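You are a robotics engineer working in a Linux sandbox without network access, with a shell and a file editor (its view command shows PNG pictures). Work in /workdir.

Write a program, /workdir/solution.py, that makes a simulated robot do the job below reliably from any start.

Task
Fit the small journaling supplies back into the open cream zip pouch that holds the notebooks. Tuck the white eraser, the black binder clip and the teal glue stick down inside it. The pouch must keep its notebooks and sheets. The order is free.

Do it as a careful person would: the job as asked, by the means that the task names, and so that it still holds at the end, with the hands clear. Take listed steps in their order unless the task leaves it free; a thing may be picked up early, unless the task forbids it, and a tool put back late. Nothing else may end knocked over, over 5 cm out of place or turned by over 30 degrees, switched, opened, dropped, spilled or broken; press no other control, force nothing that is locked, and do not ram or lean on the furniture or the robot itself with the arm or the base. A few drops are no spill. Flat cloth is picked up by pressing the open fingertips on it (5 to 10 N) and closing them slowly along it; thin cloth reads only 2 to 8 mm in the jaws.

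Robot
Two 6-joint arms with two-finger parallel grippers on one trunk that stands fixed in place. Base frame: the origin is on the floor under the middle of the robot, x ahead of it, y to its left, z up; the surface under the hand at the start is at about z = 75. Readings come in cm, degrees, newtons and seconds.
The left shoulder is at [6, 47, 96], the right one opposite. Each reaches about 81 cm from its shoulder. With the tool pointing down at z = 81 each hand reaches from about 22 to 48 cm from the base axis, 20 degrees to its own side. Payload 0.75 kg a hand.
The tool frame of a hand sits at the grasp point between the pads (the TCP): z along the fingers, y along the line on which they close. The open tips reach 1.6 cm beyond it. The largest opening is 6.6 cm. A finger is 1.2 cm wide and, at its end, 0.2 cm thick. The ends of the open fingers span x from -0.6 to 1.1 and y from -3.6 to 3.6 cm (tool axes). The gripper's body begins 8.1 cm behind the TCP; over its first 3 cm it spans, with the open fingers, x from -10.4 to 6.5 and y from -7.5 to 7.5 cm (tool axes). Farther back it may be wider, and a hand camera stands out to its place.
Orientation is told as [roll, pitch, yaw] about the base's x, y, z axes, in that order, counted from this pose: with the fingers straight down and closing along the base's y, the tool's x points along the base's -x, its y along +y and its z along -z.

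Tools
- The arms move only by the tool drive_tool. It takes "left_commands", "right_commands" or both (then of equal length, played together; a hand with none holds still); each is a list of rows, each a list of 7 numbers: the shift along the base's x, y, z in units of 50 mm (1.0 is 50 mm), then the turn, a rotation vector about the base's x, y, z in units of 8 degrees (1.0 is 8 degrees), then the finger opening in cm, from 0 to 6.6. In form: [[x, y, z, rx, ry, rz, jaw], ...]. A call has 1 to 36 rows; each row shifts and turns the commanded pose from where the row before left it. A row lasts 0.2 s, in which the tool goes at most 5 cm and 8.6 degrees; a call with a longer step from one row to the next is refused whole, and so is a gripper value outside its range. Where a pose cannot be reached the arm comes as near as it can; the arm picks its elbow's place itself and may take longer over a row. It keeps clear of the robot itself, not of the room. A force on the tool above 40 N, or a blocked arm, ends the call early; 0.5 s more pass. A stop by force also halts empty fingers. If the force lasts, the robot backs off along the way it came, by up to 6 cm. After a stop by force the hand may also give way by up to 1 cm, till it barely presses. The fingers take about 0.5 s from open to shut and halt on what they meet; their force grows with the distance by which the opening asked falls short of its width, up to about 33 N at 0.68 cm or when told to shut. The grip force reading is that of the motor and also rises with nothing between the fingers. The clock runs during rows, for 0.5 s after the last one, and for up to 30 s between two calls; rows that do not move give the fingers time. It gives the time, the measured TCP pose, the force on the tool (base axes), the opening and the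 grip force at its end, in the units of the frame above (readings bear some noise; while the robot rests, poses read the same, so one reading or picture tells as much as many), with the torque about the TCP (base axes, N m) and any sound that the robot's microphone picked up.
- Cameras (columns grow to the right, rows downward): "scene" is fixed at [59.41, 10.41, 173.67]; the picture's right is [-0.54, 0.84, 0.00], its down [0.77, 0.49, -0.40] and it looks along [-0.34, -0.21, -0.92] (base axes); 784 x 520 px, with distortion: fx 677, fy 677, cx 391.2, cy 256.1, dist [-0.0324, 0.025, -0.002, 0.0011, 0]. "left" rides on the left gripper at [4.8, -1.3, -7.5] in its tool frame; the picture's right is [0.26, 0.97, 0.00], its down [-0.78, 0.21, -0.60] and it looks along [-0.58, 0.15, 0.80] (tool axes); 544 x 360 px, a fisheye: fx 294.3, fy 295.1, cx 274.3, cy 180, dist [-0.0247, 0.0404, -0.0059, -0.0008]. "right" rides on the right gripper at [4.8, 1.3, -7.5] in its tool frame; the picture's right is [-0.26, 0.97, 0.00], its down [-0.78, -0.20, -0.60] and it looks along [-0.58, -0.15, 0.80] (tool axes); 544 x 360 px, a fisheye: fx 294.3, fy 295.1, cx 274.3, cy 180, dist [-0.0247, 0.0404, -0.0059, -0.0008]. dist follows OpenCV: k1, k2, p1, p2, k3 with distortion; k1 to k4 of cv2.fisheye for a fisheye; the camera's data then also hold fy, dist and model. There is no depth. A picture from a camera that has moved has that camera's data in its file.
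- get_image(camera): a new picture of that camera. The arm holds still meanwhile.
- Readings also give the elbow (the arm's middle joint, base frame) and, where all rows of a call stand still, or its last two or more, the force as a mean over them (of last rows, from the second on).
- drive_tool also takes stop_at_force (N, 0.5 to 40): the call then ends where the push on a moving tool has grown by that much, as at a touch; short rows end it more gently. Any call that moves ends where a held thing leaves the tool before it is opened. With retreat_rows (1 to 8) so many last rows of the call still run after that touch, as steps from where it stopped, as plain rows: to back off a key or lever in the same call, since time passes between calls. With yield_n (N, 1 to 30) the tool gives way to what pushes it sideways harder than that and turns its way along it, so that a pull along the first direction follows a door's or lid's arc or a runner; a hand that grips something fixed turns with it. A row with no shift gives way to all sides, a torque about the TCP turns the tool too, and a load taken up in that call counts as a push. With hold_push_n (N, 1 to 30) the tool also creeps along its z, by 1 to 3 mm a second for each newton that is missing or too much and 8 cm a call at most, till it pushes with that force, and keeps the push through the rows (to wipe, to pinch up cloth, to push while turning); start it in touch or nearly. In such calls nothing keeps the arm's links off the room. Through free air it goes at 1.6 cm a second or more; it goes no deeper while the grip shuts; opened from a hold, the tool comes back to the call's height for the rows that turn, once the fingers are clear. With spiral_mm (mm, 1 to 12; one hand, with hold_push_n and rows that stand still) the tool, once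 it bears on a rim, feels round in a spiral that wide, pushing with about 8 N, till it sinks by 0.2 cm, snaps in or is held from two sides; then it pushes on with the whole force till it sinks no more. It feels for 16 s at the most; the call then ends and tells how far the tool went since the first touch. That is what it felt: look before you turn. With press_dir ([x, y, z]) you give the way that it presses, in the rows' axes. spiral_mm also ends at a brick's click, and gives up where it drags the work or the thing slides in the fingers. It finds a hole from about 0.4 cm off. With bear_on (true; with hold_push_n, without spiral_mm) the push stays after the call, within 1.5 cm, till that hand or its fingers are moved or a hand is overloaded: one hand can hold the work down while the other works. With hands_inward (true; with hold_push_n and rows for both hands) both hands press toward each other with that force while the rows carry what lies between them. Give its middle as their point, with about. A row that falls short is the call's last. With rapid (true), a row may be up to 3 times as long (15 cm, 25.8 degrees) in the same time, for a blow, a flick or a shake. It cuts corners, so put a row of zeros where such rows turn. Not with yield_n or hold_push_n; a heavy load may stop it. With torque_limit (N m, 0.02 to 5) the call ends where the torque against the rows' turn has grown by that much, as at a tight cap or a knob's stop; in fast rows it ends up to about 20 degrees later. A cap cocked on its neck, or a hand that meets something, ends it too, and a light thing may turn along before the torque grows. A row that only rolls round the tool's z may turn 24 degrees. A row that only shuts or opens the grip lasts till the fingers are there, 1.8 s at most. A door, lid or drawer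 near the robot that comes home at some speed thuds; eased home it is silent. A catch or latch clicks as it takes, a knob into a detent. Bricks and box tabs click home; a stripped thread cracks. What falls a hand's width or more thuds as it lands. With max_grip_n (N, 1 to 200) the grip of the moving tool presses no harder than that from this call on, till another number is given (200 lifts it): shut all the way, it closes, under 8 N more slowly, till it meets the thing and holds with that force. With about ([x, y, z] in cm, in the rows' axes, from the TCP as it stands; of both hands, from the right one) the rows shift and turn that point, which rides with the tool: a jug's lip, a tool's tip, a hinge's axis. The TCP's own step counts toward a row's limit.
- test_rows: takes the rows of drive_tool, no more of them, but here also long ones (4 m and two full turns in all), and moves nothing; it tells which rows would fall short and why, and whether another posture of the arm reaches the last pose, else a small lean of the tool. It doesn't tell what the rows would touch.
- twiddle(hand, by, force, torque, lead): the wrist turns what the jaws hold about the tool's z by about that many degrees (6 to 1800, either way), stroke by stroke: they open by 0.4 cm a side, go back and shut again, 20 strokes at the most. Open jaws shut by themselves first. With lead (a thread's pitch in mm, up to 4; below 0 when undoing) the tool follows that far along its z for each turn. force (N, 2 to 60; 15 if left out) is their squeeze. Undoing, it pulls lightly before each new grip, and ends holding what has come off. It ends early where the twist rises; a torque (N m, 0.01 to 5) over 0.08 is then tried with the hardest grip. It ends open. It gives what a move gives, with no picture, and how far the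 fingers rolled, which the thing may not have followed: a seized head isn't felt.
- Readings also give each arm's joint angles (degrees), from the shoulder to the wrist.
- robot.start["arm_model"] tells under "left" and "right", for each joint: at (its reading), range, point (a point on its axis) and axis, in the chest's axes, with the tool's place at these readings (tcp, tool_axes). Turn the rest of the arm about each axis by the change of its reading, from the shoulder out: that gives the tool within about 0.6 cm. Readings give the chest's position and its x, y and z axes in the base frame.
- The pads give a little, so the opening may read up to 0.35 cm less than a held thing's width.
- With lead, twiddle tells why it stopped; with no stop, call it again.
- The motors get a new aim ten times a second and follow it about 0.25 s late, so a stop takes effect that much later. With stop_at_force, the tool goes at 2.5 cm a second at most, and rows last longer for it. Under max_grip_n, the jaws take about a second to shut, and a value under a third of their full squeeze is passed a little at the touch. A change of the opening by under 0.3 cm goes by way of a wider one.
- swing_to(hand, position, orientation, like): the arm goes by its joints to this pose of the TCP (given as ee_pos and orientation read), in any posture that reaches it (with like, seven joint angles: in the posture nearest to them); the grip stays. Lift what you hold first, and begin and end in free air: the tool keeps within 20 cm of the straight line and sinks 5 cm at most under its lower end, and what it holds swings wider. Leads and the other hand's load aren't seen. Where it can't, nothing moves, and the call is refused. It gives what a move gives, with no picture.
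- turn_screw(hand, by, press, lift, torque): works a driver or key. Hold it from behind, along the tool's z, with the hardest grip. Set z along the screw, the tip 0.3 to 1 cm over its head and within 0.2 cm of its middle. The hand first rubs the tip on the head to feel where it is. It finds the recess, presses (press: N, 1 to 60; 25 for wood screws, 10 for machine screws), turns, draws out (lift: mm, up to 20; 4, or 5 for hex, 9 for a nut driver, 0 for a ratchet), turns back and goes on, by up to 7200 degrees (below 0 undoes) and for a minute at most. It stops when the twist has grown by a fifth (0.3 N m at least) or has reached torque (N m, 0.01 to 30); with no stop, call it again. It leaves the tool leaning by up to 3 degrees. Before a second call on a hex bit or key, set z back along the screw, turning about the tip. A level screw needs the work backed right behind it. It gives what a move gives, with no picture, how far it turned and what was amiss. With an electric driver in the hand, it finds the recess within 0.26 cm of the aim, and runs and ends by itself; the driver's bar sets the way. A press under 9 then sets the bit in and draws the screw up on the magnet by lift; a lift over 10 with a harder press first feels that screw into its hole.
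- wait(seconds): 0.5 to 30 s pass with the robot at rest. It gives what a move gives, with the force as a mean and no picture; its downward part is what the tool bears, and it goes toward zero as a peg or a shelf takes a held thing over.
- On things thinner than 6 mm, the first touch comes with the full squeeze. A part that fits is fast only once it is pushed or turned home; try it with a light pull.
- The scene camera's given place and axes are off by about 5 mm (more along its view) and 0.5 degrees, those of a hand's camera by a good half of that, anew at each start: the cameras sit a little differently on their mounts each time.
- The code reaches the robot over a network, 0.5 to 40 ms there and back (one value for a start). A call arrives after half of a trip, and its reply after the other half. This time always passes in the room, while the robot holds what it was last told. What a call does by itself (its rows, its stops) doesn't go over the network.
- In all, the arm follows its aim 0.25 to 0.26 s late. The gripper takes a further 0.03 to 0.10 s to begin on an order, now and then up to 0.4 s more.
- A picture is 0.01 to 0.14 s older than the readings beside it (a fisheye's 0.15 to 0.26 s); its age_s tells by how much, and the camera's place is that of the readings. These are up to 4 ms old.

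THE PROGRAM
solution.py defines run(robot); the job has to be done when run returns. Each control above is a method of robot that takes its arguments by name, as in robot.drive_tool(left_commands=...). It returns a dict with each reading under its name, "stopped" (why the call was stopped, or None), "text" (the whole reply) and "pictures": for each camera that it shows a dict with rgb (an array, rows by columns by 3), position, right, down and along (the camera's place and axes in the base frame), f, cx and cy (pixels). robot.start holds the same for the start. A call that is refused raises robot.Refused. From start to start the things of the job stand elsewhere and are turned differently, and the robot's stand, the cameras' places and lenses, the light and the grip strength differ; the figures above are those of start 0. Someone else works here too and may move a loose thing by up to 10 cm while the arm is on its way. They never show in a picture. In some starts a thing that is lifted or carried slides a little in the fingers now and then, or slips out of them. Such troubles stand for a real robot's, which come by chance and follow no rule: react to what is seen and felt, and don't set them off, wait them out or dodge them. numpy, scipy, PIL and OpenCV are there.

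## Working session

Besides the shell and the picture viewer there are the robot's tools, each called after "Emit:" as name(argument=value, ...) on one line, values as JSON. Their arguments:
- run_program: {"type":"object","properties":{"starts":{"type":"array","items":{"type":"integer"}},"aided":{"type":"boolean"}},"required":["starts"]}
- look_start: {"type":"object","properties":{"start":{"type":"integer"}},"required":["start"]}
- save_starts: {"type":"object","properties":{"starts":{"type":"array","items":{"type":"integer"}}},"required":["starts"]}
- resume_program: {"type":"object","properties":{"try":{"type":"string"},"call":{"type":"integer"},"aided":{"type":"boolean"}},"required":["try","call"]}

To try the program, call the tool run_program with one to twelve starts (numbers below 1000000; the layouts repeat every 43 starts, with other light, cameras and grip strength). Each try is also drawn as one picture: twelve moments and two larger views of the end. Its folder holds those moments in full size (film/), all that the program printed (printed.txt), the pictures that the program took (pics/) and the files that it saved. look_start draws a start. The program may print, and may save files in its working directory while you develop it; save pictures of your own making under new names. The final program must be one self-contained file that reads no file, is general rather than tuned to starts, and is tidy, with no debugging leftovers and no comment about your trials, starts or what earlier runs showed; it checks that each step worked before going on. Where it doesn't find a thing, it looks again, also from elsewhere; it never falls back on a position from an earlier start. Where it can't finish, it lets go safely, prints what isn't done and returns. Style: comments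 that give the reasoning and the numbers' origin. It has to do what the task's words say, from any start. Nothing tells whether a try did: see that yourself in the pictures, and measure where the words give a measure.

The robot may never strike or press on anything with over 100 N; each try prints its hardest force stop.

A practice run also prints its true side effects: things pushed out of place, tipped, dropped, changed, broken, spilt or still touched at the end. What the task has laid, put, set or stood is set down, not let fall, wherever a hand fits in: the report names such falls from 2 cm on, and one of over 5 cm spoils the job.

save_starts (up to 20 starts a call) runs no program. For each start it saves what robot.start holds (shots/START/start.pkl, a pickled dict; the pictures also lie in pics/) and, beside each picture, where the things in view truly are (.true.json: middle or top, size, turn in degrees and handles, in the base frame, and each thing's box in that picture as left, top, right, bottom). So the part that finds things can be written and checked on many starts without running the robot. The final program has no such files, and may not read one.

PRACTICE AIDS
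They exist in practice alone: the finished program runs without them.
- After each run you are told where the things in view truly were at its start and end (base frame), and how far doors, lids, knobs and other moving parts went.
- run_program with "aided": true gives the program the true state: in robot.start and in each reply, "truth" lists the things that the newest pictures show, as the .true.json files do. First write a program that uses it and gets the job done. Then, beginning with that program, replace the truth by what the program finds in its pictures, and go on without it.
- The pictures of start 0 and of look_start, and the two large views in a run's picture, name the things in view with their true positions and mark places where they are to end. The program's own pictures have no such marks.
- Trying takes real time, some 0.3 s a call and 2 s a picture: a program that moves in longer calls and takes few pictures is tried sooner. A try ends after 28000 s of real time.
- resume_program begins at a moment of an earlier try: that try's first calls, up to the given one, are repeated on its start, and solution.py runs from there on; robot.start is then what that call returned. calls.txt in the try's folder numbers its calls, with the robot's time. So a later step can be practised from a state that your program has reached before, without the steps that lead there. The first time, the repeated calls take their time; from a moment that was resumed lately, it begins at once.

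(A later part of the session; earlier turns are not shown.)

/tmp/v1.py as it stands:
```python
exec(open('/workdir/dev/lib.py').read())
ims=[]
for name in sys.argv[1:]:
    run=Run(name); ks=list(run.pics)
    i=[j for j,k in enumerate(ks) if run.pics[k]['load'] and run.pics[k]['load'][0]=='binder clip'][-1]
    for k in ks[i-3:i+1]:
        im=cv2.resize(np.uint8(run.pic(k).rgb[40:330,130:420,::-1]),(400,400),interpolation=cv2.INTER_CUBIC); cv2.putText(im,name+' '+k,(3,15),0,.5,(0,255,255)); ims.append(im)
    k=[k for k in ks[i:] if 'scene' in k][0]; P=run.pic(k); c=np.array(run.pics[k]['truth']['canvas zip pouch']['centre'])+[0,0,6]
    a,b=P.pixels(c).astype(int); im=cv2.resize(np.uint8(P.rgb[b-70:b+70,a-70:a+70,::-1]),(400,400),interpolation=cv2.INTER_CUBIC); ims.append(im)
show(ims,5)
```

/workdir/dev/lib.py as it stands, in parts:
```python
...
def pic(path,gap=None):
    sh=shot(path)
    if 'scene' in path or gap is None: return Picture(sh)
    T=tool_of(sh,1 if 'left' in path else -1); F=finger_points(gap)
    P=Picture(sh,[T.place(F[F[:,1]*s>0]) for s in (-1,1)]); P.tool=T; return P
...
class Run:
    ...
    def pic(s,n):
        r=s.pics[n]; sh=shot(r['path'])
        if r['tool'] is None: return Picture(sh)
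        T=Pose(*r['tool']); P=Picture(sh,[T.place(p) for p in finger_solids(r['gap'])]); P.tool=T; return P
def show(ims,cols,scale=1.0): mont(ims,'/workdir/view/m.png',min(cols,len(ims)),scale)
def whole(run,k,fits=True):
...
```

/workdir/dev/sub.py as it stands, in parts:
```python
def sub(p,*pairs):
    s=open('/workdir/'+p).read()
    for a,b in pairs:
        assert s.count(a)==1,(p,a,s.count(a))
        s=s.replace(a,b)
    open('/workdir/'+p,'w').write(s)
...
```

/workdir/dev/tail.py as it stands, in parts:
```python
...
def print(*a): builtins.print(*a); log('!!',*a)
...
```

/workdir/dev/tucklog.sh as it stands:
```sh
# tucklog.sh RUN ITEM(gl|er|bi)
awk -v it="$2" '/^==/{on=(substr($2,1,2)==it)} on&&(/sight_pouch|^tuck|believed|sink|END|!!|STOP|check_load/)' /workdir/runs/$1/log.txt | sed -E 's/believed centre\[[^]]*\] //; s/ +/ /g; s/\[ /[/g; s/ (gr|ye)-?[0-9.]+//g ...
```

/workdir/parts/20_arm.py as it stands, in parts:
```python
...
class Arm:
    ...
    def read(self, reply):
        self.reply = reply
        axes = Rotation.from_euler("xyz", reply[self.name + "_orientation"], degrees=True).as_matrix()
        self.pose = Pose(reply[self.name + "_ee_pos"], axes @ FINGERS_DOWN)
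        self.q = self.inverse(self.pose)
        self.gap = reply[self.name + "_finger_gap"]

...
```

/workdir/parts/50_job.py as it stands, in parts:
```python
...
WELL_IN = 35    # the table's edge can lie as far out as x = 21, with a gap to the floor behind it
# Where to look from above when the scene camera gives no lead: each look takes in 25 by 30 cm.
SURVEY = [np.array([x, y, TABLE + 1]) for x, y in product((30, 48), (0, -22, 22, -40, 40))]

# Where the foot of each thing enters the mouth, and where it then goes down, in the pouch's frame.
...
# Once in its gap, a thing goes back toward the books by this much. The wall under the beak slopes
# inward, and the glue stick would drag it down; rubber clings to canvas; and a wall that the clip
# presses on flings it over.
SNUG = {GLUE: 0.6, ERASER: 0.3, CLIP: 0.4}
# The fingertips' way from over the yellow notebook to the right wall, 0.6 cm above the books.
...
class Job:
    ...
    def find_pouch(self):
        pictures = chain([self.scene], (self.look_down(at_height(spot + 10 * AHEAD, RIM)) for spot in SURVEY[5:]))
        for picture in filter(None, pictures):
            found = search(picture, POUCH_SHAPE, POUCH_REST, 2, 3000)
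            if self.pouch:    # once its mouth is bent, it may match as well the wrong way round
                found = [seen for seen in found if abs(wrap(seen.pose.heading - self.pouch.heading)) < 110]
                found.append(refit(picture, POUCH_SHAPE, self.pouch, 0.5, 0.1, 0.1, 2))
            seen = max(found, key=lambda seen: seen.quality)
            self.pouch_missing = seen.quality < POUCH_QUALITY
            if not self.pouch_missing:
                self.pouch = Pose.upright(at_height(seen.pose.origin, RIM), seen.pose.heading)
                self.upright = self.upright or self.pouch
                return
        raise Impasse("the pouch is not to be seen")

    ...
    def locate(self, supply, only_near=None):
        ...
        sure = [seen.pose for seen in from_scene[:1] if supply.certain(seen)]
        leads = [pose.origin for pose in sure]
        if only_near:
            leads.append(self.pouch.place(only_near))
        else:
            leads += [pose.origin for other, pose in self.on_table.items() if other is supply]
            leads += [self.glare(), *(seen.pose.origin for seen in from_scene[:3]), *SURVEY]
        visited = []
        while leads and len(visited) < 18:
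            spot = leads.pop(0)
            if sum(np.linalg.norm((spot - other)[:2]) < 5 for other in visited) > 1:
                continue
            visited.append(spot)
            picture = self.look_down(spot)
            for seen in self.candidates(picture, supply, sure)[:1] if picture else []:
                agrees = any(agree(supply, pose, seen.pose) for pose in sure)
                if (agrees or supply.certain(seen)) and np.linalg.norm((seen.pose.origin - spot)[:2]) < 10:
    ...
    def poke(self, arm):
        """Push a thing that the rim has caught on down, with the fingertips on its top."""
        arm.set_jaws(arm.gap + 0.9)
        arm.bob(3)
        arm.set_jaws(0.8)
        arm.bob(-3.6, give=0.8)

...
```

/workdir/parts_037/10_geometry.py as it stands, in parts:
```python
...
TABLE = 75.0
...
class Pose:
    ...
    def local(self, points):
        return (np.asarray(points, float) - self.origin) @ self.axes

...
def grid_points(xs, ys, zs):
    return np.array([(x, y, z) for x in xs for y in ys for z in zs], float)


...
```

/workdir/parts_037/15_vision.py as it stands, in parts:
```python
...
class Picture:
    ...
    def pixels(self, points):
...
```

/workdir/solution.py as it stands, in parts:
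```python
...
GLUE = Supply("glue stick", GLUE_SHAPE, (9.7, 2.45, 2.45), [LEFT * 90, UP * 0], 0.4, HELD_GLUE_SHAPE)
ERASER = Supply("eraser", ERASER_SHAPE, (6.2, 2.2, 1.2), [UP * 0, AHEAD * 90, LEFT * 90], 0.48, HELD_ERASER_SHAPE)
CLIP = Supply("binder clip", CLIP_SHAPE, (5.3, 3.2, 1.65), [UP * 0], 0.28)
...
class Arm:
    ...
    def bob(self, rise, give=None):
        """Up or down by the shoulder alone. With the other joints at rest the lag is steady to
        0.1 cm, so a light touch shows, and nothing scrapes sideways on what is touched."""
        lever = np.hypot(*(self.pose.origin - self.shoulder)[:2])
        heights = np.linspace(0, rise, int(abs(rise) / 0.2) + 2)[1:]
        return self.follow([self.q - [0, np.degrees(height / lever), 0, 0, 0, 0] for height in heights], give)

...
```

```bash
cd /workdir && sh dev/tucklog.sh 038_start140 bi | tail -18; sh dev/tucklog.sh 038_start184 bi | tail -18; python /tmp/v1.py 038_start140 038_start184 038_start181; sed -n '/== binder/,$p' runs/038_start183/log.txt | cut -c1-130 | head -70
```

```text
hit>hit>hit> 311_right sight_pouch ca q0.55 r0.00 v0.55 d[-0.1 -0.5 0.7] w[-0. 2. -2.]
 313_right sight_pouch ca q0.54 r0.00 v0.99 d[0.2 -0.8 0.4] w[1. 1. -2.]
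 315_right check_load foot[-4. 0. 3.6] tilt57 lean1
tuck right q[33. 43. 65. 64. 38. 78.] tilt57 foot[-4. 0. 3.6]
 foot[-4.1 0.2 88.4] | bi[-5.7 -0.2 91.4] t85 [88.2, 94.5] kr-3.6
 foot[-0.9 0.1 88.2] | bi[-2.5 -0.2 91. ] t85 [87.9, 94.1] kr-3.6
hit> foot[-1. -0.2 85.7] | bi[-2.6 -0.4 88.6] t84 [85.5, 91.7] kr-3.6
 foot[-1.1 -0.3 87.3] | bi[-2.6 -0.6 90.1] t84 [87.0, 93.2] kr-3.5
 foot[-1.1 -0.9 87.8] | bi[-2.7 -1.2 90.7] t85 [87.6, 93.8] kr-3.5
hit> foot[-1.3 -1.2 85.2] | bi[-2.8 -1.5 88.1] t84 [85.1, 91.2] kr-3.5
 foot[-1.4 -1.4 85.7] | bi[-2.9 -1.6 88.6] t83 [85.5, 91.7] kr-3.5
 foot[-1.5 -2.9 85.9] | bi[-3. -3.1 88.8] t85 [85.7, 91.9] kr-3.5
FREE> foot[-1.7 -3.1 84.1] | bi[-3.2 -3.4 87. ] t85 [83.9, 90.1] kr-3.5
FREE> foot[-0.9 -2.3 82.8] | bi[-2.5 -2.6 85.7] t86 [82.6, 88.8] kr-3.1
hit> foot[-0.6 -2. 85.4] | bi[-2.6 -3.2 85.7] t84 [82.8, 88.6] kr-3.5
FREE> foot[-1. -2.3 82.2] | bi[-2.1 -3.2 84.8] t88 [81.7, 87.9] kr-3.6
 END gl[-8.2 -0.5 81.1] t4 [76.2, 86.0] | bi[-2.1 -3.4 84.4] t93 [81.3, 87.5] [62.1, -0.9, 80.6]
!! All three are in the pouch.
 272_left sight_pouch ca q0.56 r0.00 v1.00 d[-0.2 0.1 0.1] w[3. -0. -0.]
 274_left check_load foot[-3.3 -0. 4. ] tilt50 lean-0
tuck left q[35. 40. 68. 58. 32. 87.] tilt50 foot[-3.3 -0. 4. ]
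 foot[-4.7 0. 89.6] | bi[-6.2 0.2 92.7] t87 [89.7, 95.8] kr-3.4
 foot[-0.9 -0.5 88.1] | bi[-2.3 -0.2 91.3] t88 [88.2, 94.3]
hit> foot[-1.2 -0.1 85.5] | bi[-2.4 0.1 88.6] t86 [85.6, 91.7] kr-3.3
 foot[-1.2 -0.2 87. ] | bi[-2.5 -0. 90.2] t86 [87.1, 93.2] kr-3.4
 foot[-0.9 -1.3 88.5] | bi[-2.3 -1.1 91.6] t88 [88.6, 94.7]
hit> foot[-1.3 -1.2 84.9] | bi[-2.6 -1.1 88.1] t86 [85.1, 91.1] kr-3.3
 foot[-1.6 -1.1 85.2] | bi[-2.9 -1. 88.4] t85 [85.3, 91.4] kr-3.4
 foot[-1.5 -1.2 85.8] | bi[-2.8 -1.1 89. ] t85 [85.9, 92.0] kr-3.4
 foot[-1.2 -3.1 85.4] | bi[-2.5 -2.9 88.6] t88 [85.5, 91.6] kr-3.5
FREE> foot[-1.4 -3. 84. ] | bi[-2.8 -2.9 87.1] t87 [84.1, 90.2] kr-3.5
FREE> foot[-1. -2.4 82.3] | bi[-2.4 -2.1 85.5] t88 [82.4, 88.5] kr-3.8
hit> foot[-0.6 -2.4 84.6] | bi[-2.5 -2.4 85.6] t82 [82.8, 88.4] kr-3.4
hit> foot[-1.1 -2.5 83. ] | bi[-1.7 -2.8 84.8] t100 [81.7, 87.9] kr-3.9
 END gl[-8.2 -0.2 81.1] t2 [76.2, 86.0] | bi[-1.8 -2.5 84.9] t98 [81.9, 87.9] [62.0, -0.7, 80.6]
!! All three are in the pouch.
== binder clip t=290.8
  233_scene find_pouch ca q0.56 r0.00 v1.00 d[ 0. -0.  0.] w[ 0. -0.  0.]
  233_scene cand bi  true [23.5, 7.0, 75.8] -79.0
  236_left cand bi  true [23.5, 7.0, 75.8] -79.0
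  239_left cand bi  true [23.5, 7.0, 75.8] -79.0
  243_right cand bi  true [23.5, 7.0, 75.8] -79.0
  247_left cand bi  true [23.5, 7.0, 75.8] -79.0
  251_right cand bi  true [23.5, 7.0, 75.8] -79.0
  255_left cand bi  true [23.5, 7.0, 75.8] -79.0
  258_left cand bi  true [23.5, 7.0, 75.8] -79.0
  262_right cand bi  true [23.5, 7.0, 75.8] -79.0
  266_left cand bi  true [23.5, 7.0, 75.8] -79.0
  270_right cand bi  true [23.5, 7.0, 75.8] -79.0
  274_left cand bi  true [23.5, 7.0, 75.8] -79.0
!! binder clip: it is not to be seen
== binder clip t=378.9
  276_scene find_pouch ca q0.56 r0.00 v1.00 d[-0.  0. -0.] w[ 0.  0. -0.]
  276_scene cand bi  true [23.5, 7.0, 75.8] -79.0
  279_left cand bi  true [23.5, 7.0, 75.8] -79.0
  282_left cand bi  true [23.5, 7.0, 75.8] -79.0
  286_right cand bi  true [23.5, 7.0, 75.8] -79.0
  289_right cand bi  true [23.5, 7.0, 75.8] -79.0
  292_right cand bi 0.25/0.16@[ 61 -28] true [23.5, 7.0, 75.8] -79.0
  295_right cand bi  true [23.5, 7.0, 75.8] -79.0
  299_left cand bi  true [23.5, 7.0, 75.8] -79.0
  302_left cand bi  true [23.5, 7.0, 75.8] -79.0
  306_right cand bi  true [23.5, 7.0, 75.8] -79.0
  310_left cand bi  true [23.5, 7.0, 75.8] -79.0
  314_right cand bi  true [23.5, 7.0, 75.8] -79.0
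  318_left cand bi  true [23.5, 7.0, 75.8] -79.0
!! binder clip: it is not to be seen
== binder clip t=467.0
  320_scene find_pouch ca q0.56 r0.00 v1.00 d[0. 0. 0.] w[ 0. -0.  0.]
  320_scene cand bi  true [23.5, 7.0, 75.8] -79.0
  323_left cand bi  true [23.5, 7.0, 75.8] -79.0
  327_right cand bi 0.32/0.77@[20  8]* true [23.5, 7.0, 75.8] -79.0
  330_right cand bi 0.33/0.25@[24  7]* true [23.5, 7.0, 75.8] -79.0
  334_left cand bi 0.36/0.49@[24  6]* true [23.5, 7.0, 75.8] -79.0
  320_scene sharpened bi q0.34 r0.32 v1.00 d[-1.1  0.7  0. ] w[0. 0. 0.]
  located [22.8  6.7 75.8] 14
  plan_move True 1.6 s
take right hd180 tilt15 open6.6 cost5.3 comfort23 q[  69.   59.   51.   14.   76. -115.]
  338_right take bi q0.41 r0.42 v0.93 d[ 1.1 -0.1  0.6] w[ 0.  3. -7.]
  340_right take bi q0.42 r0.67 v1.00 d[ 0.   0.1 -0.1] w[ 1. -1. -0.]
  342_right take bi q0.36 r0.63 v1.00 d[ 0.  -0.1  0. ] w[0. 1. 1.]
   sink True
  taken gap 3.15 foot[ 4.6 -0.  -0.7] tilt-106
set_down [ 33. -12.  77.]
   sink False
== binder clip t=536.7
  367_scene find_pouch ca q0.56 r0.00 v1.00 d[-0. -0.  0.] w[-0. -0.  0.]
  367_scene cand bi 0.39/0.83@[ 34 -13]* true [34.6, -12.4, 75.8] -84.0
  370_right cand bi 0.36/0.71@[ 35 -12]* true [34.6, -12.4, 75.8] -84.0
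  367_scene sharpened bi q0.39 r0.84 v1.00 d[-0.8 -0.6  0. ] w[0. 0. 2.]
  located [ 33.9 -12.9  75.8] 4
take right hd4 tilt32 open6.6 cost3.0 comfort32 q[ 66.  30. 117. -62.  32. 115.]
  373_right take bi q0.58 r0.73 v1.00 d[0.4 0.1 0.1] w[3. 0. 1.]
  373_right take bi q0.41 r0.75 v1.00 d[ 0.4 -0.  -0.1] w[ 1. -0. -1.]
  375_right take bi q0.56 r0.57 v1.00 d[ 0.2 -0.1  0.1] w[-0.  0. -0.]
  377_right take bi q0.52 r0.53 v1.00 d[-0. -0.  0.] w[-0. -0. -1.]
   sink True
  taken gap 3.08 foot[-3.8 -0.   3.2] tilt58
  389_right sight_pouch ca q0.60 r0.00 v0.61 d[ 0.9 -0.4  0.9] w[ 0.  0. -2.]
  391_right sight_pouch ca q0.53 r0.00 v1.00 d[ 0.2 -0.3  0.3] w[ 1. -1. -1.]
  393_right check_load foot[-3.8 -0.   3.2] tilt58 lean-1
tuck right q[33. 44. 63. 62. 40. 86.] tilt58 foot[-3.8 -0.   3.2]
   believed centre[-4.6 -0.1 90.9] foot[-4.1 -0.1 88.3] | bi[-5.7 -0.3 91.5] t90 [88.5, 94.4] kr-3.7 gr-1.6 ye-0.1
   believed centre[-1.4  0.1 90.7] foot[-1.   0.1 88.1] | bi[-2.5 -0.1 91.3] t89 [88.3, 94.2] kr-3.7 gr-1.6 ye-0.1
   sink False
   believed centre[-1.5 -0.2 88.1] foot[-1.1 -0.3 85.5] | bi[-2.6 -0.5 88.6] t88 [85.7, 91.5] kr-3.7 gr-1.6 ye-0.2
```

View /workdir/view/m.png

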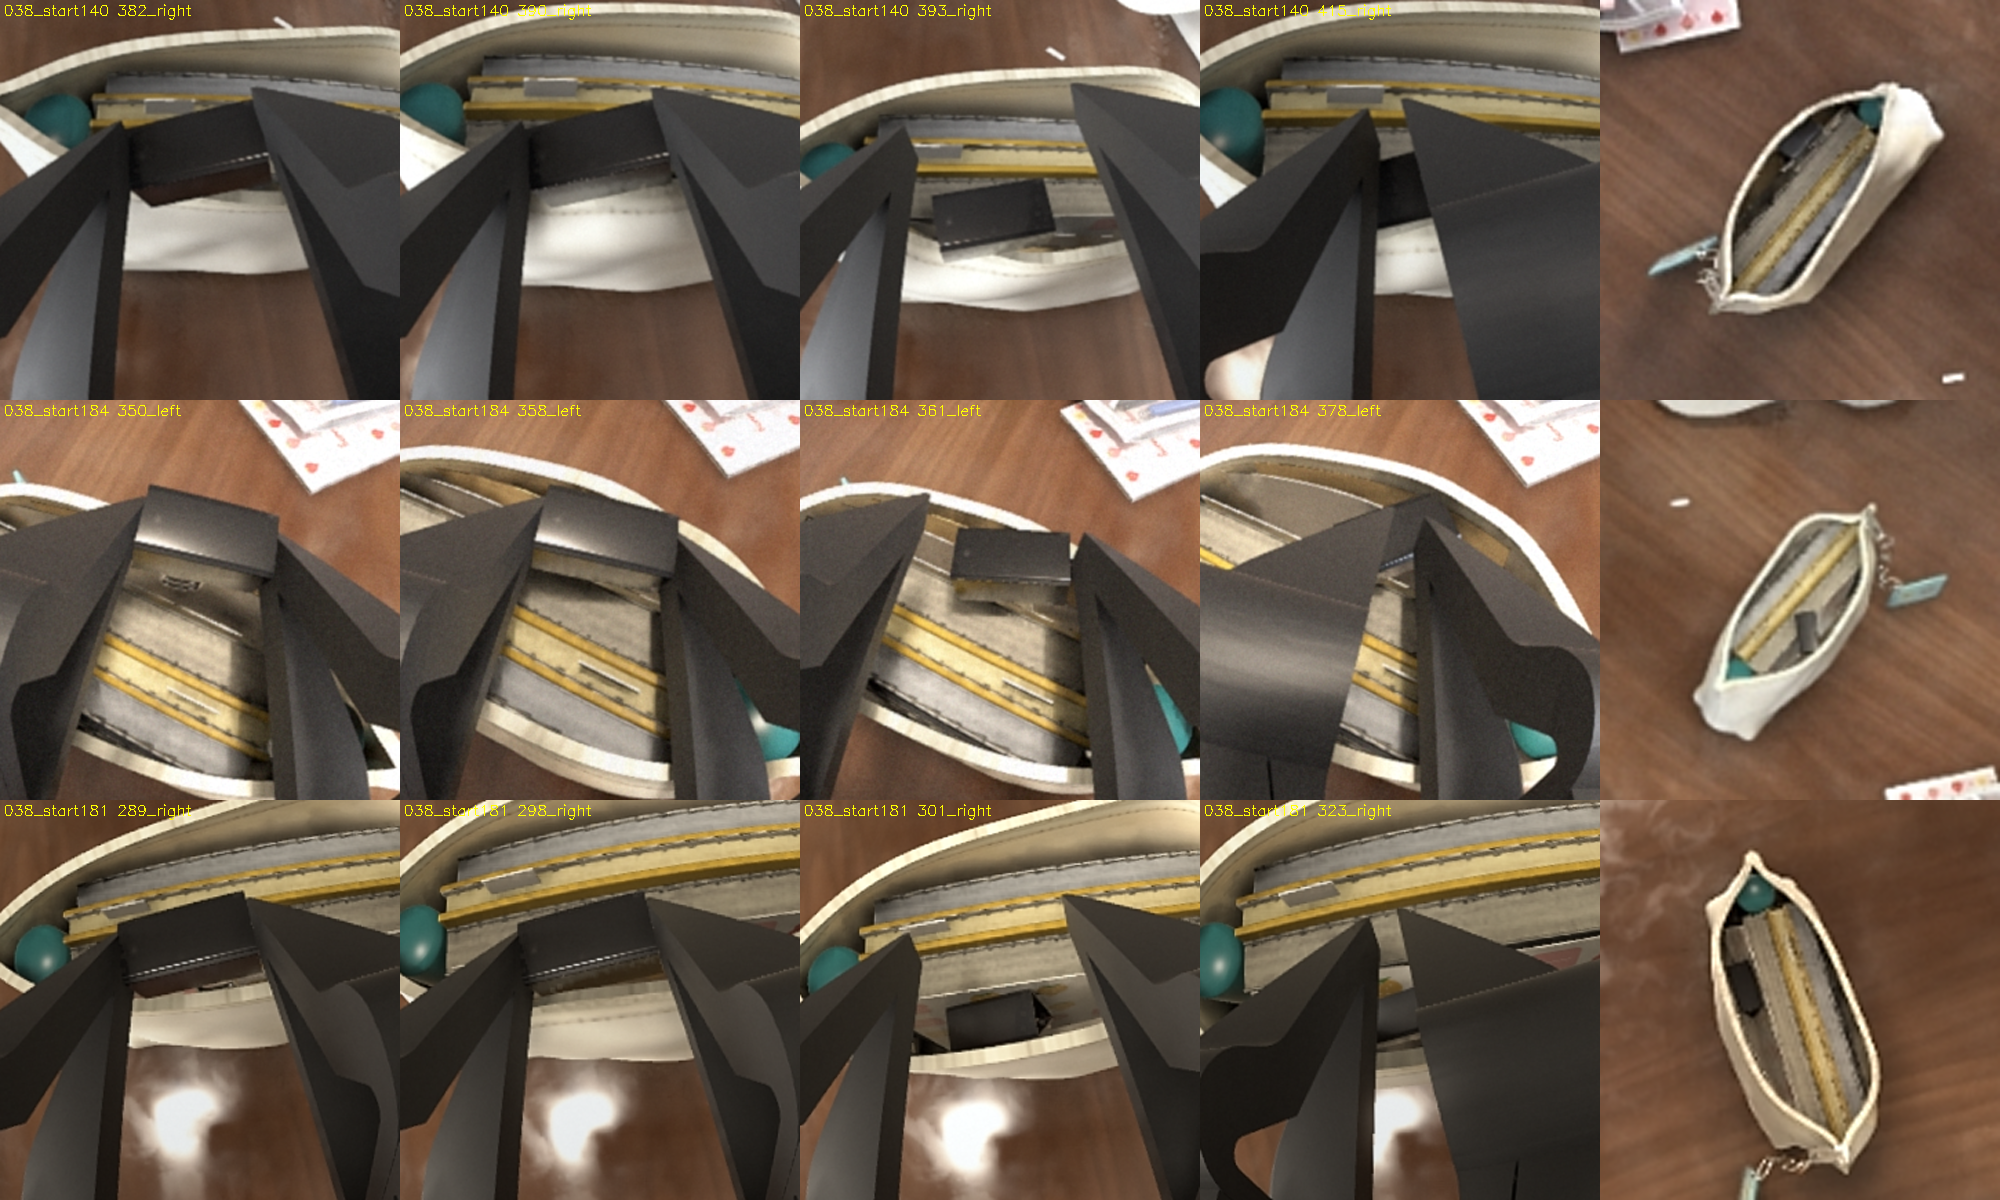

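```bash
cd /workdir && cat > /tmp/v2.py <<'E'
exec(open('/workdir/dev/lib.py').read())
r=Run('038_start183')
ks=[k for k in r.pics if 233<int(k[:3])<=334 and 'scene' not in k]
ims=[]
for k in ks:
    P=r.pic(k); u=P.pixels(np.array([23.5,7,75.8]))
    if -20<u[0]<564 and -20<u[1]<380 and P.camera.local(np.array([23.5,7,75.8]))[2]>0: ims.append(whole(r,k))
print(len(ks),len(ims))
sc=whole(r,'233_scene')[60:420,120:664]
show(ims[:15]+[sc],4,0.85)
E
python /tmp/v2.py; sed -n 140,248p parts/15_vision.py
```

```text
27 14
        totals = np.cumsum([0, *lengths])
        place = np.interp((np.arange(count) + 0.5) / count * totals[-1], totals, np.arange(len(totals)))
        line = place.astype(int)
        steps = (ends - starts)[line]
        points = starts[line] + steps * (place - line)[:, None]
        shown = ~np.any([np.zeros(count, bool), *(solid.hides(points, eye) for solid in self.solids)], 0)
        return points[shown], 0.02 * (steps / lengths[line, None] * weights[line, None] * totals[-1] / count)[shown], tones[line][shown]


class Sighting:
    """A shape at a pose in a picture.

    quality is the mean support for its outline. Clutter often matches two or three sides of a
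    thing, so relief tells how the weakest quarter of its first solid's outline stands out."""

    def __init__(self, picture, shape, pose, amounts):
        outline = shape.bent(shape.outline(pose.local(picture.camera.origin), 160), amounts[None])
        view = outline, pose.origin[None], pose.axes[None], max(0.8, round(0.04 * picture.pixels_per_cm(pose.origin)))
        support, in_view, length = picture.support(*view)
        self.pose, self.in_view, self.length = pose, in_view.mean(), length.sum()
        self.quality, self.relief = support.mean() / max(self.in_view, 0.3), 0
        if shape.solids:
            tone = shape.solids[0].tone
            own = (outline[2] == tone).all(1) & (in_view > 0.5)
            contrast, colours = (values[own] for values in picture.probe(*view, 0.35)[1:3])
            # Teal stands out from wood as grey does. On its own scale it reads 0.65 or more, grey 0.2 at most.
            right_colour = (colours @ TEAL > 0.5) == np.array_equal(tone, TEAL)
            self.relief = np.sort([0, *contrast * right_colour])[:own.sum() // 4 + 1].mean()


def fit(picture, shape, guess, shifts, turns, effort=3000):
    """The pose near guess whose outline the picture supports best.

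    shifts and turns are rows of vectors (cm, degrees): the ways in which the guess may be wrong,
    each as long as its standard deviation. A swarm of poses is drawn from them and then bred,
    on a less and less blurred picture."""
    ways = block_diag(shifts, turns, np.eye(len(shape.bends)))
    random = np.random.default_rng(0)
    swarm = random.normal(size=(effort, len(ways))) * random.uniform(0.3, 1.3, (effort, 1))
    scale = picture.pixels_per_cm(guess.origin)
    # A step of 1 cm, of 20 degrees or of 2 bends moves an outline by about 1 cm.
    stride = np.minimum(1 / np.linalg.norm(ways / np.repeat([1, 20, 2], [3, 3, len(shape.bends)]), axis=1), 2)
    best = guess
    for width in np.geomspace(0.3, 0.02, 14):
        blur = max(0.8, round(width * scale * 0.6))
        change = swarm @ ways
        origins = guess.origin + change[:, :3]
        axes = Rotation.from_rotvec(change[:, 3:6], degrees=True).as_matrix() @ guess.axes
        outline = shape.outline(best.local(picture.camera.origin), 48 if width > 0.2 else 110)
        support, in_view, length = picture.support(shape.bent(outline, change[:, 6:]), origins, axes, blur)
        # Summed by length, so that matching all of a thing beats matching one face of it.
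        merit = ((support - 0.15 * in_view) * length).sum(1) / np.median(length.sum(1))
        order = np.argsort(0.006 * (swarm ** 2).sum(1) - merit)[:24]
        best = Pose(origins[order[0]], axes[order[0]])
        parent, one, other = swarm[order[random.integers(24, size=(3, effort // 10))]]
        swarm = np.vstack([swarm[order], parent + 0.6 * (one - other) + random.normal(size=parent.shape) * width * stride * 0.7])
    return Sighting(picture, shape, best, change[order[0], 6:])


def proposals(picture, shape, rest, count):
    """The likeliest poses on the whole table for a thing that rests like the pose rest.

    The picture is redrawn as seen from above, and the thing's outline slid over it at each heading."""
    cell, span = 0.3, 40
    points, steps, tones = shape.outline(rest.local(rest.origin + 300 * UP), 150)
    points, steps = rest.place(points)[tones.any(1)], steps[tones.any(1)] @ rest.axes.T
    tones = tones[tones.any(1)]
    middle = at_height(points.mean(0), 0)
    rest, points = rest.shifted(-middle), points - middle
    ground = np.stack(np.meshgrid(np.arange(18, 85, cell), np.arange(-58, 68, cell), [np.median(points[:, 2])]), -1)[:, :, 0]
    pixels = picture.pixels(ground)
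    colours = cv2.GaussianBlur(sample(picture.layer(0.8)[0], pixels), (0, 0), 0.8)
    in_view = cv2.erode(sample(picture.free, pixels), np.ones((5, 5)))
    slopes = {}
    for tone in np.unique(tones, axis=0):
        slope = np.float32(np.gradient(colours @ tone, axis=(1, 0)))
        slopes[tuple(tone)] = slope * in_view / np.sqrt((slope ** 2).sum(0) + 0.3 ** 2)
    headings, scores = np.arange(0, 360, 10), []
    for heading in headings:
        cells = np.round((points @ turn(UP * heading).T)[:, 1::-1] / cell).astype(int) + span
        inward = steps @ turn(UP * (heading + 90)).T / np.linalg.norm(steps, axis=1, keepdims=True)
        score = 0
        for tone, slope in slopes.items():
            for axis in (0, 1):
                kernel = np.zeros((2 * span + 1,) * 2, np.float32)
                np.add.at(kernel, tuple(cells.T), inward[:, axis] * (tones == tone).all(1))
                score = score + cv2.filter2D(slope[axis], -1, kernel, borderType=cv2.BORDER_CONSTANT)
        scores.append(score)
    best = np.max(scores, 0)
    peaks = np.argwhere(best == cv2.dilate(best, np.ones((17, 17))))
    peaks = sorted(map(tuple, peaks), key=lambda peak: -best[peak])[:count]
    # Which end is which often shows only in details that this coarse match leaves out.
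    return [[Pose.upright(at_height(ground[peak], 0), headings[np.argmax([score[peak] for score in scores])] + flip) @ rest
             for flip in (0, 180)] for peak in peaks]


def refit(picture, shape, guess, across, depth, tilt, spin, effort=3000):
    """A fit whose doubts lie across and along the line of sight, in tilt, and about the vertical."""
    ray = guess.origin - picture.camera.origin
    sight = np.linalg.svd([ray])[2]
    return fit(picture, shape, guess, sight * [[depth], [across], [across]], np.diag([tilt, tilt, spin]), effort)


def search(picture, shape, rest, count, effort=700):
    """Sightings all over the table, the best first. A hand's camera may point 2 to 6 degrees off."""
    depth, tilt = (1.0, 2.0) if picture.fisheye else (0.1, 0.1)
    found = [max((refit(picture, shape, guess, 0.5, depth, tilt, 8, effort) for guess in guesses), key=lambda seen: seen.quality)
             for guesses in proposals(picture, shape, rest, count)]
    return sorted(found, key=lambda seen: -seen.quality)
```

View /workdir/view/m.png

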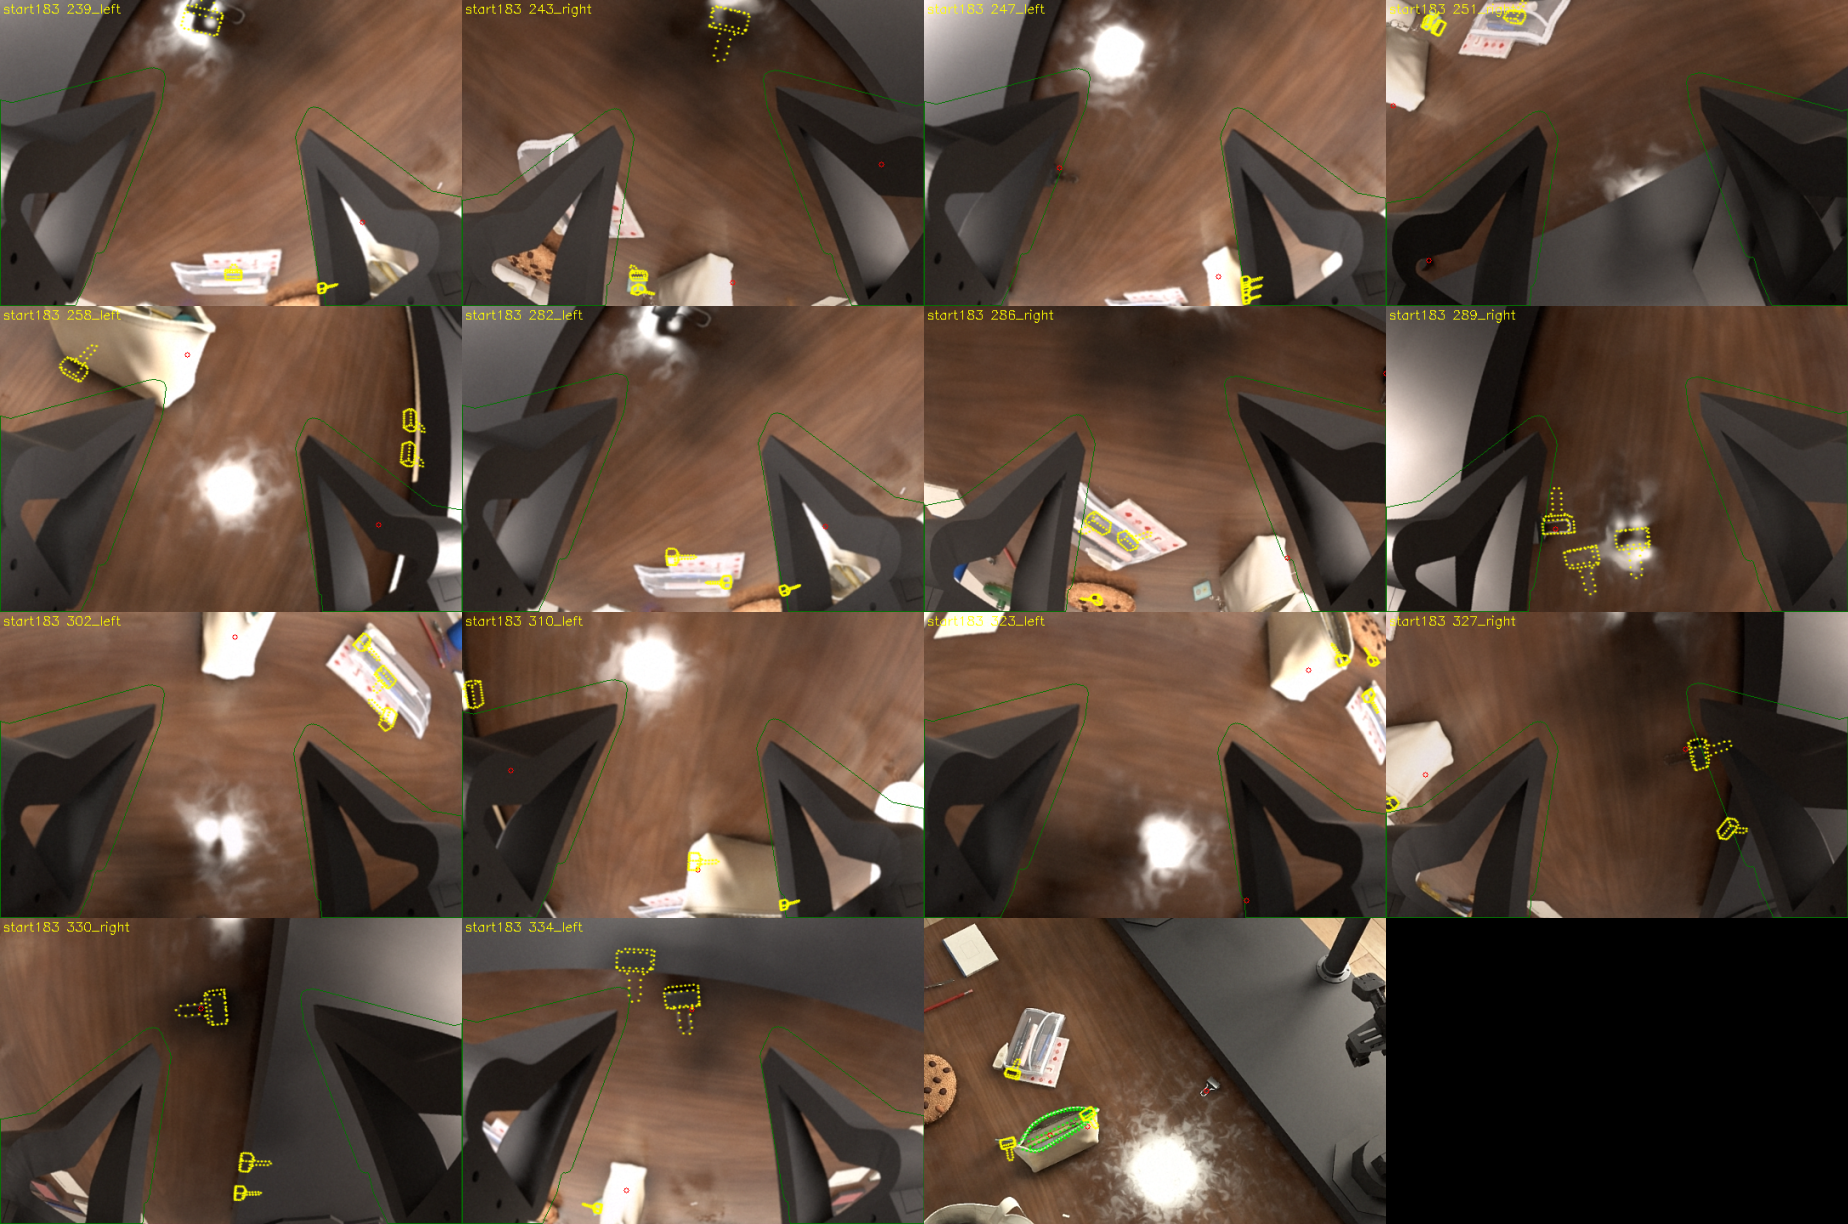

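```bash
cd /workdir && cp -r parts parts_038 && cat > /tmp/e.py <<'E'
exec(open('/workdir/dev/sub.py').read())
sub('parts/50_job.py',
("""# Where to look from above when the scene camera gives no lead: each look takes in 25 by 30 cm.
SURVEY = [np.array([x, y, TABLE + 1]) for x, y in product((30, 48), (0, -22, 22, -40, 40))]
""","""# Where to look from above when the scene camera gives no lead: some 12 cm show between the fingers.
SURVEY = grid_points((26, 37, 48), (0, 14, -14, 28, -28, 42, -42), [TABLE + 1])
"""),
("for spot in SURVEY[5:]))","for spot in SURVEY[-7:]))"),
("len(visited) < 18","len(visited) < len(SURVEY) + 9"),
("""# inward, and the glue stick would drag it down; rubber clings to canvas; and a wall that the clip
# presses on flings it over.
SNUG = {GLUE: 0.6, ERASER: 0.3, CLIP: 0.4}""","""# inward, and the glue stick would drag it down; rubber clings to canvas. The clip stays out, or a
# corner of its 3.2 cm wide body would come to rest on the grey notebook.
SNUG = {GLUE: 0.6, ERASER: 0.3, CLIP: 0}"""),
("arm.bob(-3.6, give=0.8)","arm.bob(-4, give=0.8)"),
)
E
python /tmp/e.py && sh build.sh final && python -c "
import solution; print(solution.SURVEY[:9], solution.SURVEY[-7:])"; sed -n 30,112p parts/10_geometry.py; sed -n 1,140p parts/15_vision.py
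```

```text
[[ 26.   0.  76.]
 [ 26.  14.  76.]
 [ 26. -14.  76.]
 [ 26.  28.  76.]
 [ 26. -28.  76.]
 [ 26.  42.  76.]
 [ 26. -42.  76.]
 [ 37.   0.  76.]
 [ 37.  14.  76.]] [[ 48.   0.  76.]
 [ 48.  14.  76.]
 [ 48. -14.  76.]
 [ 48.  28.  76.]
 [ 48. -28.  76.]
 [ 48.  42.  76.]
 [ 48. -42.  76.]]
    return Rotation.from_matrix(new @ old.T).as_rotvec(degrees=True)


def angle_between(one, other):
    return np.degrees(np.arccos(np.clip(one @ other, -1, 1)))


def level(heading):
    return turn(UP * heading) @ AHEAD


def bearing(vector):
    return np.degrees(np.arctan2(vector[1], vector[0]))


def wrap(angle):
    return (angle + 180) % 360 - 180


def at_height(point, z):
    return np.array([point[0], point[1], z])


def hand_axes(heading, tilt=0, camera_up=False):
    """Fingers leaning by tilt from straight down toward the heading, closing level.

    The hand's camera is then on the underside; half a roll brings it to the top."""
    return turn(UP * heading) @ turn(-LEFT * tilt) @ FINGERS_DOWN @ turn(UP * 180 * camera_up)


class Pose:
    """Where a rigid thing is: its origin and its axes (columns) in the base frame."""

    def __init__(self, origin, axes):
        self.origin, self.axes = np.asarray(origin, float), axes

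    @classmethod
    def upright(cls, origin, heading):
        return cls(origin, turn(UP * heading))

    @property
    def heading(self):
        return bearing(self.axes[:, 0])

    def place(self, points):
        return np.asarray(points, float) @ self.axes.T + self.origin

    def local(self, points):
        return (np.asarray(points, float) - self.origin) @ self.axes

    def inverse(self):
        return Pose(self.local(np.zeros(3)), self.axes.T)

    def shifted(self, shift):
        return Pose(self.origin + shift, self.axes)

    def __matmul__(self, other):
        return Pose(self.place(other.origin), self.axes @ other.axes)


def alike(one, other, distance, angle):
    return np.linalg.norm(one.origin - other.origin) < distance and np.linalg.norm(turn_between(one.axes, other.axes)) < angle


def grid_points(xs, ys, zs):
    return np.array([(x, y, z) for x in xs for y in ys for z in zs], float)


class Block:
    """An upright box that the hand has to keep clear of."""

    def __init__(self, pose, low, high):
        self.pose, self.low, self.high = pose, np.array(low, float), np.array(high, float)

    def distance(self, points):
        local = self.pose.local(points)
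        outside = np.maximum(self.low - local, local - self.high)
        return (np.linalg.norm(np.maximum(outside, 0), axis=-1) + np.minimum(outside.max(-1), 0)).min()


# The plate that carries the two arms, as the scene camera shows it.
PLATFORM = Block(Pose.upright([0, 0, 0], 0), [-25, -62, 0], [17, 62, 83.3])



# ---------------------------------------------------------------- seeing

# What sets a surface off from its surroundings, as weights on the logarithms of red, green and
# blue. Only differences across an edge are used, so exposure and colour cast drop out. The wooden
# table is richer in red than in blue by a logarithm of about 0.4, in light and in shade alike;
# white, black and steel are not. Glossy black mirrors the wood, so its darkness has to count too.
GREY, BLACK, PALE = np.array([[-4, 0, 4], [-4.5, -0.5, 3.5], [-1.5, 0, 3.5]])
TEAL, YELLOW, WHITE, PLAIN = np.array([[-2, 2, 0], [1.5, 1.5, -3], [0.5, 0, 2.5], [0, 0, 0]])


class Picture:
    """A picture with its camera's model. A hand's own fingers and load are blanked out."""

    def __init__(self, shot, blanks=()):
        u, _, v = np.linalg.svd(np.transpose([shot["right"], shot["down"], shot["along"]]))
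        self.camera = Pose(shot["position"], u @ v)
        self.focal, self.centre = np.array([shot["f"], shot["fy"]]), np.array([shot["cx"], shot["cy"]])
        self.lens, self.fisheye = np.array(shot["dist"], float), shot["model"] == "fisheye"
        self.rgb = np.asarray(shot["rgb"], np.float32)
        self.free = np.ones(self.rgb.shape[:2], np.float32)
        for corners in blanks:
            hull = cv2.convexHull(np.int32(self.pixels(corners)))
            cv2.fillConvexPoly(self.free, hull, 0)
            cv2.polylines(self.free, [hull], True, 0, 16)    # the camera's mount is some 3 mm off
        self.layers = {}

    def unmasked(self):
        whole = copy(self)
        whole.free, whole.layers = np.ones_like(self.free), {}
        return whole

    def pixels(self, points):
        x, y, z = np.moveaxis(self.camera.local(points), -1, 0)
        k = self.lens
        if self.fisheye:
            radius = np.hypot(x, y) + 1e-9
            angle = np.minimum(np.arctan2(radius, z), 1.5)
            scale = angle * np.polyval([*k[::-1], 1], angle ** 2) / radius
            return np.stack([x * scale, y * scale], -1) * self.focal + self.centre
        x, y = x / z, y / z
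        r2 = x * x + y * y
        scale = np.polyval([k[4], k[1], k[0], 1], r2) + 2 * (k[2] * y + k[3] * x)
        return np.stack([x * scale + k[3] * r2, y * scale + k[2] * r2], -1) * self.focal + self.centre

    def pixels_per_cm(self, point):
        return self.focal[0] / np.linalg.norm(point - self.camera.origin)

    def layer(self, blur):
        """At this blur: the log colours, and each edge's sharpness with its doubled direction."""
        if blur not in self.layers:
            smooth = cv2.GaussianBlur(self.rgb, (0, 0), blur)
            down, right = np.gradient(smooth, axis=(0, 1))
            energy = (right ** 2 + down ** 2).sum(2) + 1e-6
            # Measured against the steepest slope nearby, an edge peaks at 1 whatever its contrast.
            # The floor, a slope of 1 to 4 grey levels across the blur, keeps grain and wood figure out.
            floor = 3 * ((0.7 + smooth.mean(2) / 85) / blur) ** 2
            window = cv2.getStructuringElement(cv2.MORPH_ELLIPSE, (2 * round(2 * blur + 1) + 1,) * 2)
            scale = self.free / (cv2.dilate(energy, window) + floor)
            edges = np.dstack([(right ** 2 - down ** 2).sum(2) * scale, 2 * (right * down).sum(2) * scale, self.free])
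            self.layers[blur] = np.log(smooth + 12), edges
        return self.layers[blur]

    def probe(self, outline, origins, axes, blur, reach=0.15):
        """Per pose and outline point: how sharp an edge runs along it and how well the tone steps
        across it (both -1 to 1), the colour reach cm inside, whether it is in view, and its length."""
        colours, edges = self.layer(blur)
        points, steps, tones = outline
        at, ahead = (self.pixels(origins[:, None] + p @ axes.transpose(0, 2, 1)) for p in (points, points + steps))
        length = np.linalg.norm(ahead - at, axis=-1) + 1e-9
        inward = (ahead - at)[..., ::-1] * [1, -1] / length[..., None]
        edge = sample(edges, at)
        sharp = edge[..., 0] * (inward[..., 0] ** 2 - inward[..., 1] ** 2) + edge[..., 1] * 2 * inward.prod(-1)
        inward *= max(1.5 * blur + 0.5, reach * self.pixels_per_cm(origins[0]))
        inside, outside = sample(colours, at + inward), sample(colours, at - inward)
        return sharp, np.tanh(((inside - outside) * tones).sum(-1)), inside, edge[..., 2], length

    def support(self, outline, origins, axes, blur):
        """Per pose and outline point: its support (-1 to 1), whether it is in view, and its length."""
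        sharp, contrast, _, in_view, length = self.probe(outline, origins, axes, blur)
        return np.where(outline[2].any(1), 0.65 * sharp + 0.35 * contrast * in_view, sharp), in_view, length


def sample(image, pixels):
    return cv2.remap(image, np.float32(pixels), None, cv2.INTER_LINEAR)


class Solid:
    """A convex part of a thing, of one tone."""

    def __init__(self, corners, tone):
        hull = ConvexHull(corners)
        self.planes, self.tone = hull.equations, tone
        # Each edge once per face it bounds, running anticlockwise as seen from outside that face.
        ends, faces = [], []
        for face, (triangle, neighbours) in enumerate(zip(hull.points[hull.simplices], hull.neighbors)):
            sense = int(np.sign(np.cross(triangle[1] - triangle[0], triangle[2] - triangle[0]) @ self.planes[face, :3]))
            ends += [[triangle[(k + sense) % 3], triangle[(k - sense) % 3]] for k in range(3)]
            faces += [[face, neighbour] for neighbour in neighbours]
        self.ends, self.faces = np.array(ends), np.array(faces)
        normals = self.planes[self.faces, :3]
        self.creases = ((normals[:, 0] * normals[:, 1]).sum(1) < 0.65) & (self.faces[:, 0] < self.faces[:, 1])

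    def contour(self, eye):
        front = (self.planes @ [*eye, 1] > 0)[self.faces]
        return ([(start, end, self.tone, 1) for start, end in self.ends[front[:, 0] & ~front[:, 1]]]
                + [(start, end, PLAIN, 0.7) for start, end in self.ends[front.all(1) & self.creases]])

    def hides(self, points, eye):
        normals = self.planes[:, :3].T
        rate = (eye - points) @ normals + 1e-9
        crossing = -(points @ normals + self.planes[:, 3] + 0.04) / rate
        return np.where(rate < 0, crossing, 0).max(1) < np.where(rate > 0, crossing, 1).min(1)


def polyline(points, tone, weight=1):
    """Fixed lines of a shape; seen from above, the toned surface lies to their left."""
    points = np.array(points, float)
    return [(start, end, tone, weight) for start, end in zip(points, points[1:])]


class Shape:
    """What a thing looks like: the contours of its solids, and fixed lines.

    bends are the ways in which a soft thing yields: functions that tell how far each point moves."""

    def __init__(self, solids=(), lines=(), bends=()):
        self.solids, self.lines, self.bends = solids, list(lines), bends

    def bent(self, outline, amounts):
        points, steps, tones = outline
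        return points + sum(amount[:, None, None] * bend(points) for amount, bend in zip(amounts.T, self.bends)), steps, tones

    def outline(self, eye, count):
        """Points spread evenly over the lines as seen from eye, with their directions and tones."""
        lines = self.lines + [line for solid in self.solids for line in solid.contour(eye)]
        starts, ends, tones, weights = map(np.array, zip(*lines))
        lengths = weights * np.linalg.norm(np.cross(ends - starts, eye - starts), axis=1) / ((eye - starts) ** 2).sum(1)
        totals = np.cumsum([0, *lengths])
```

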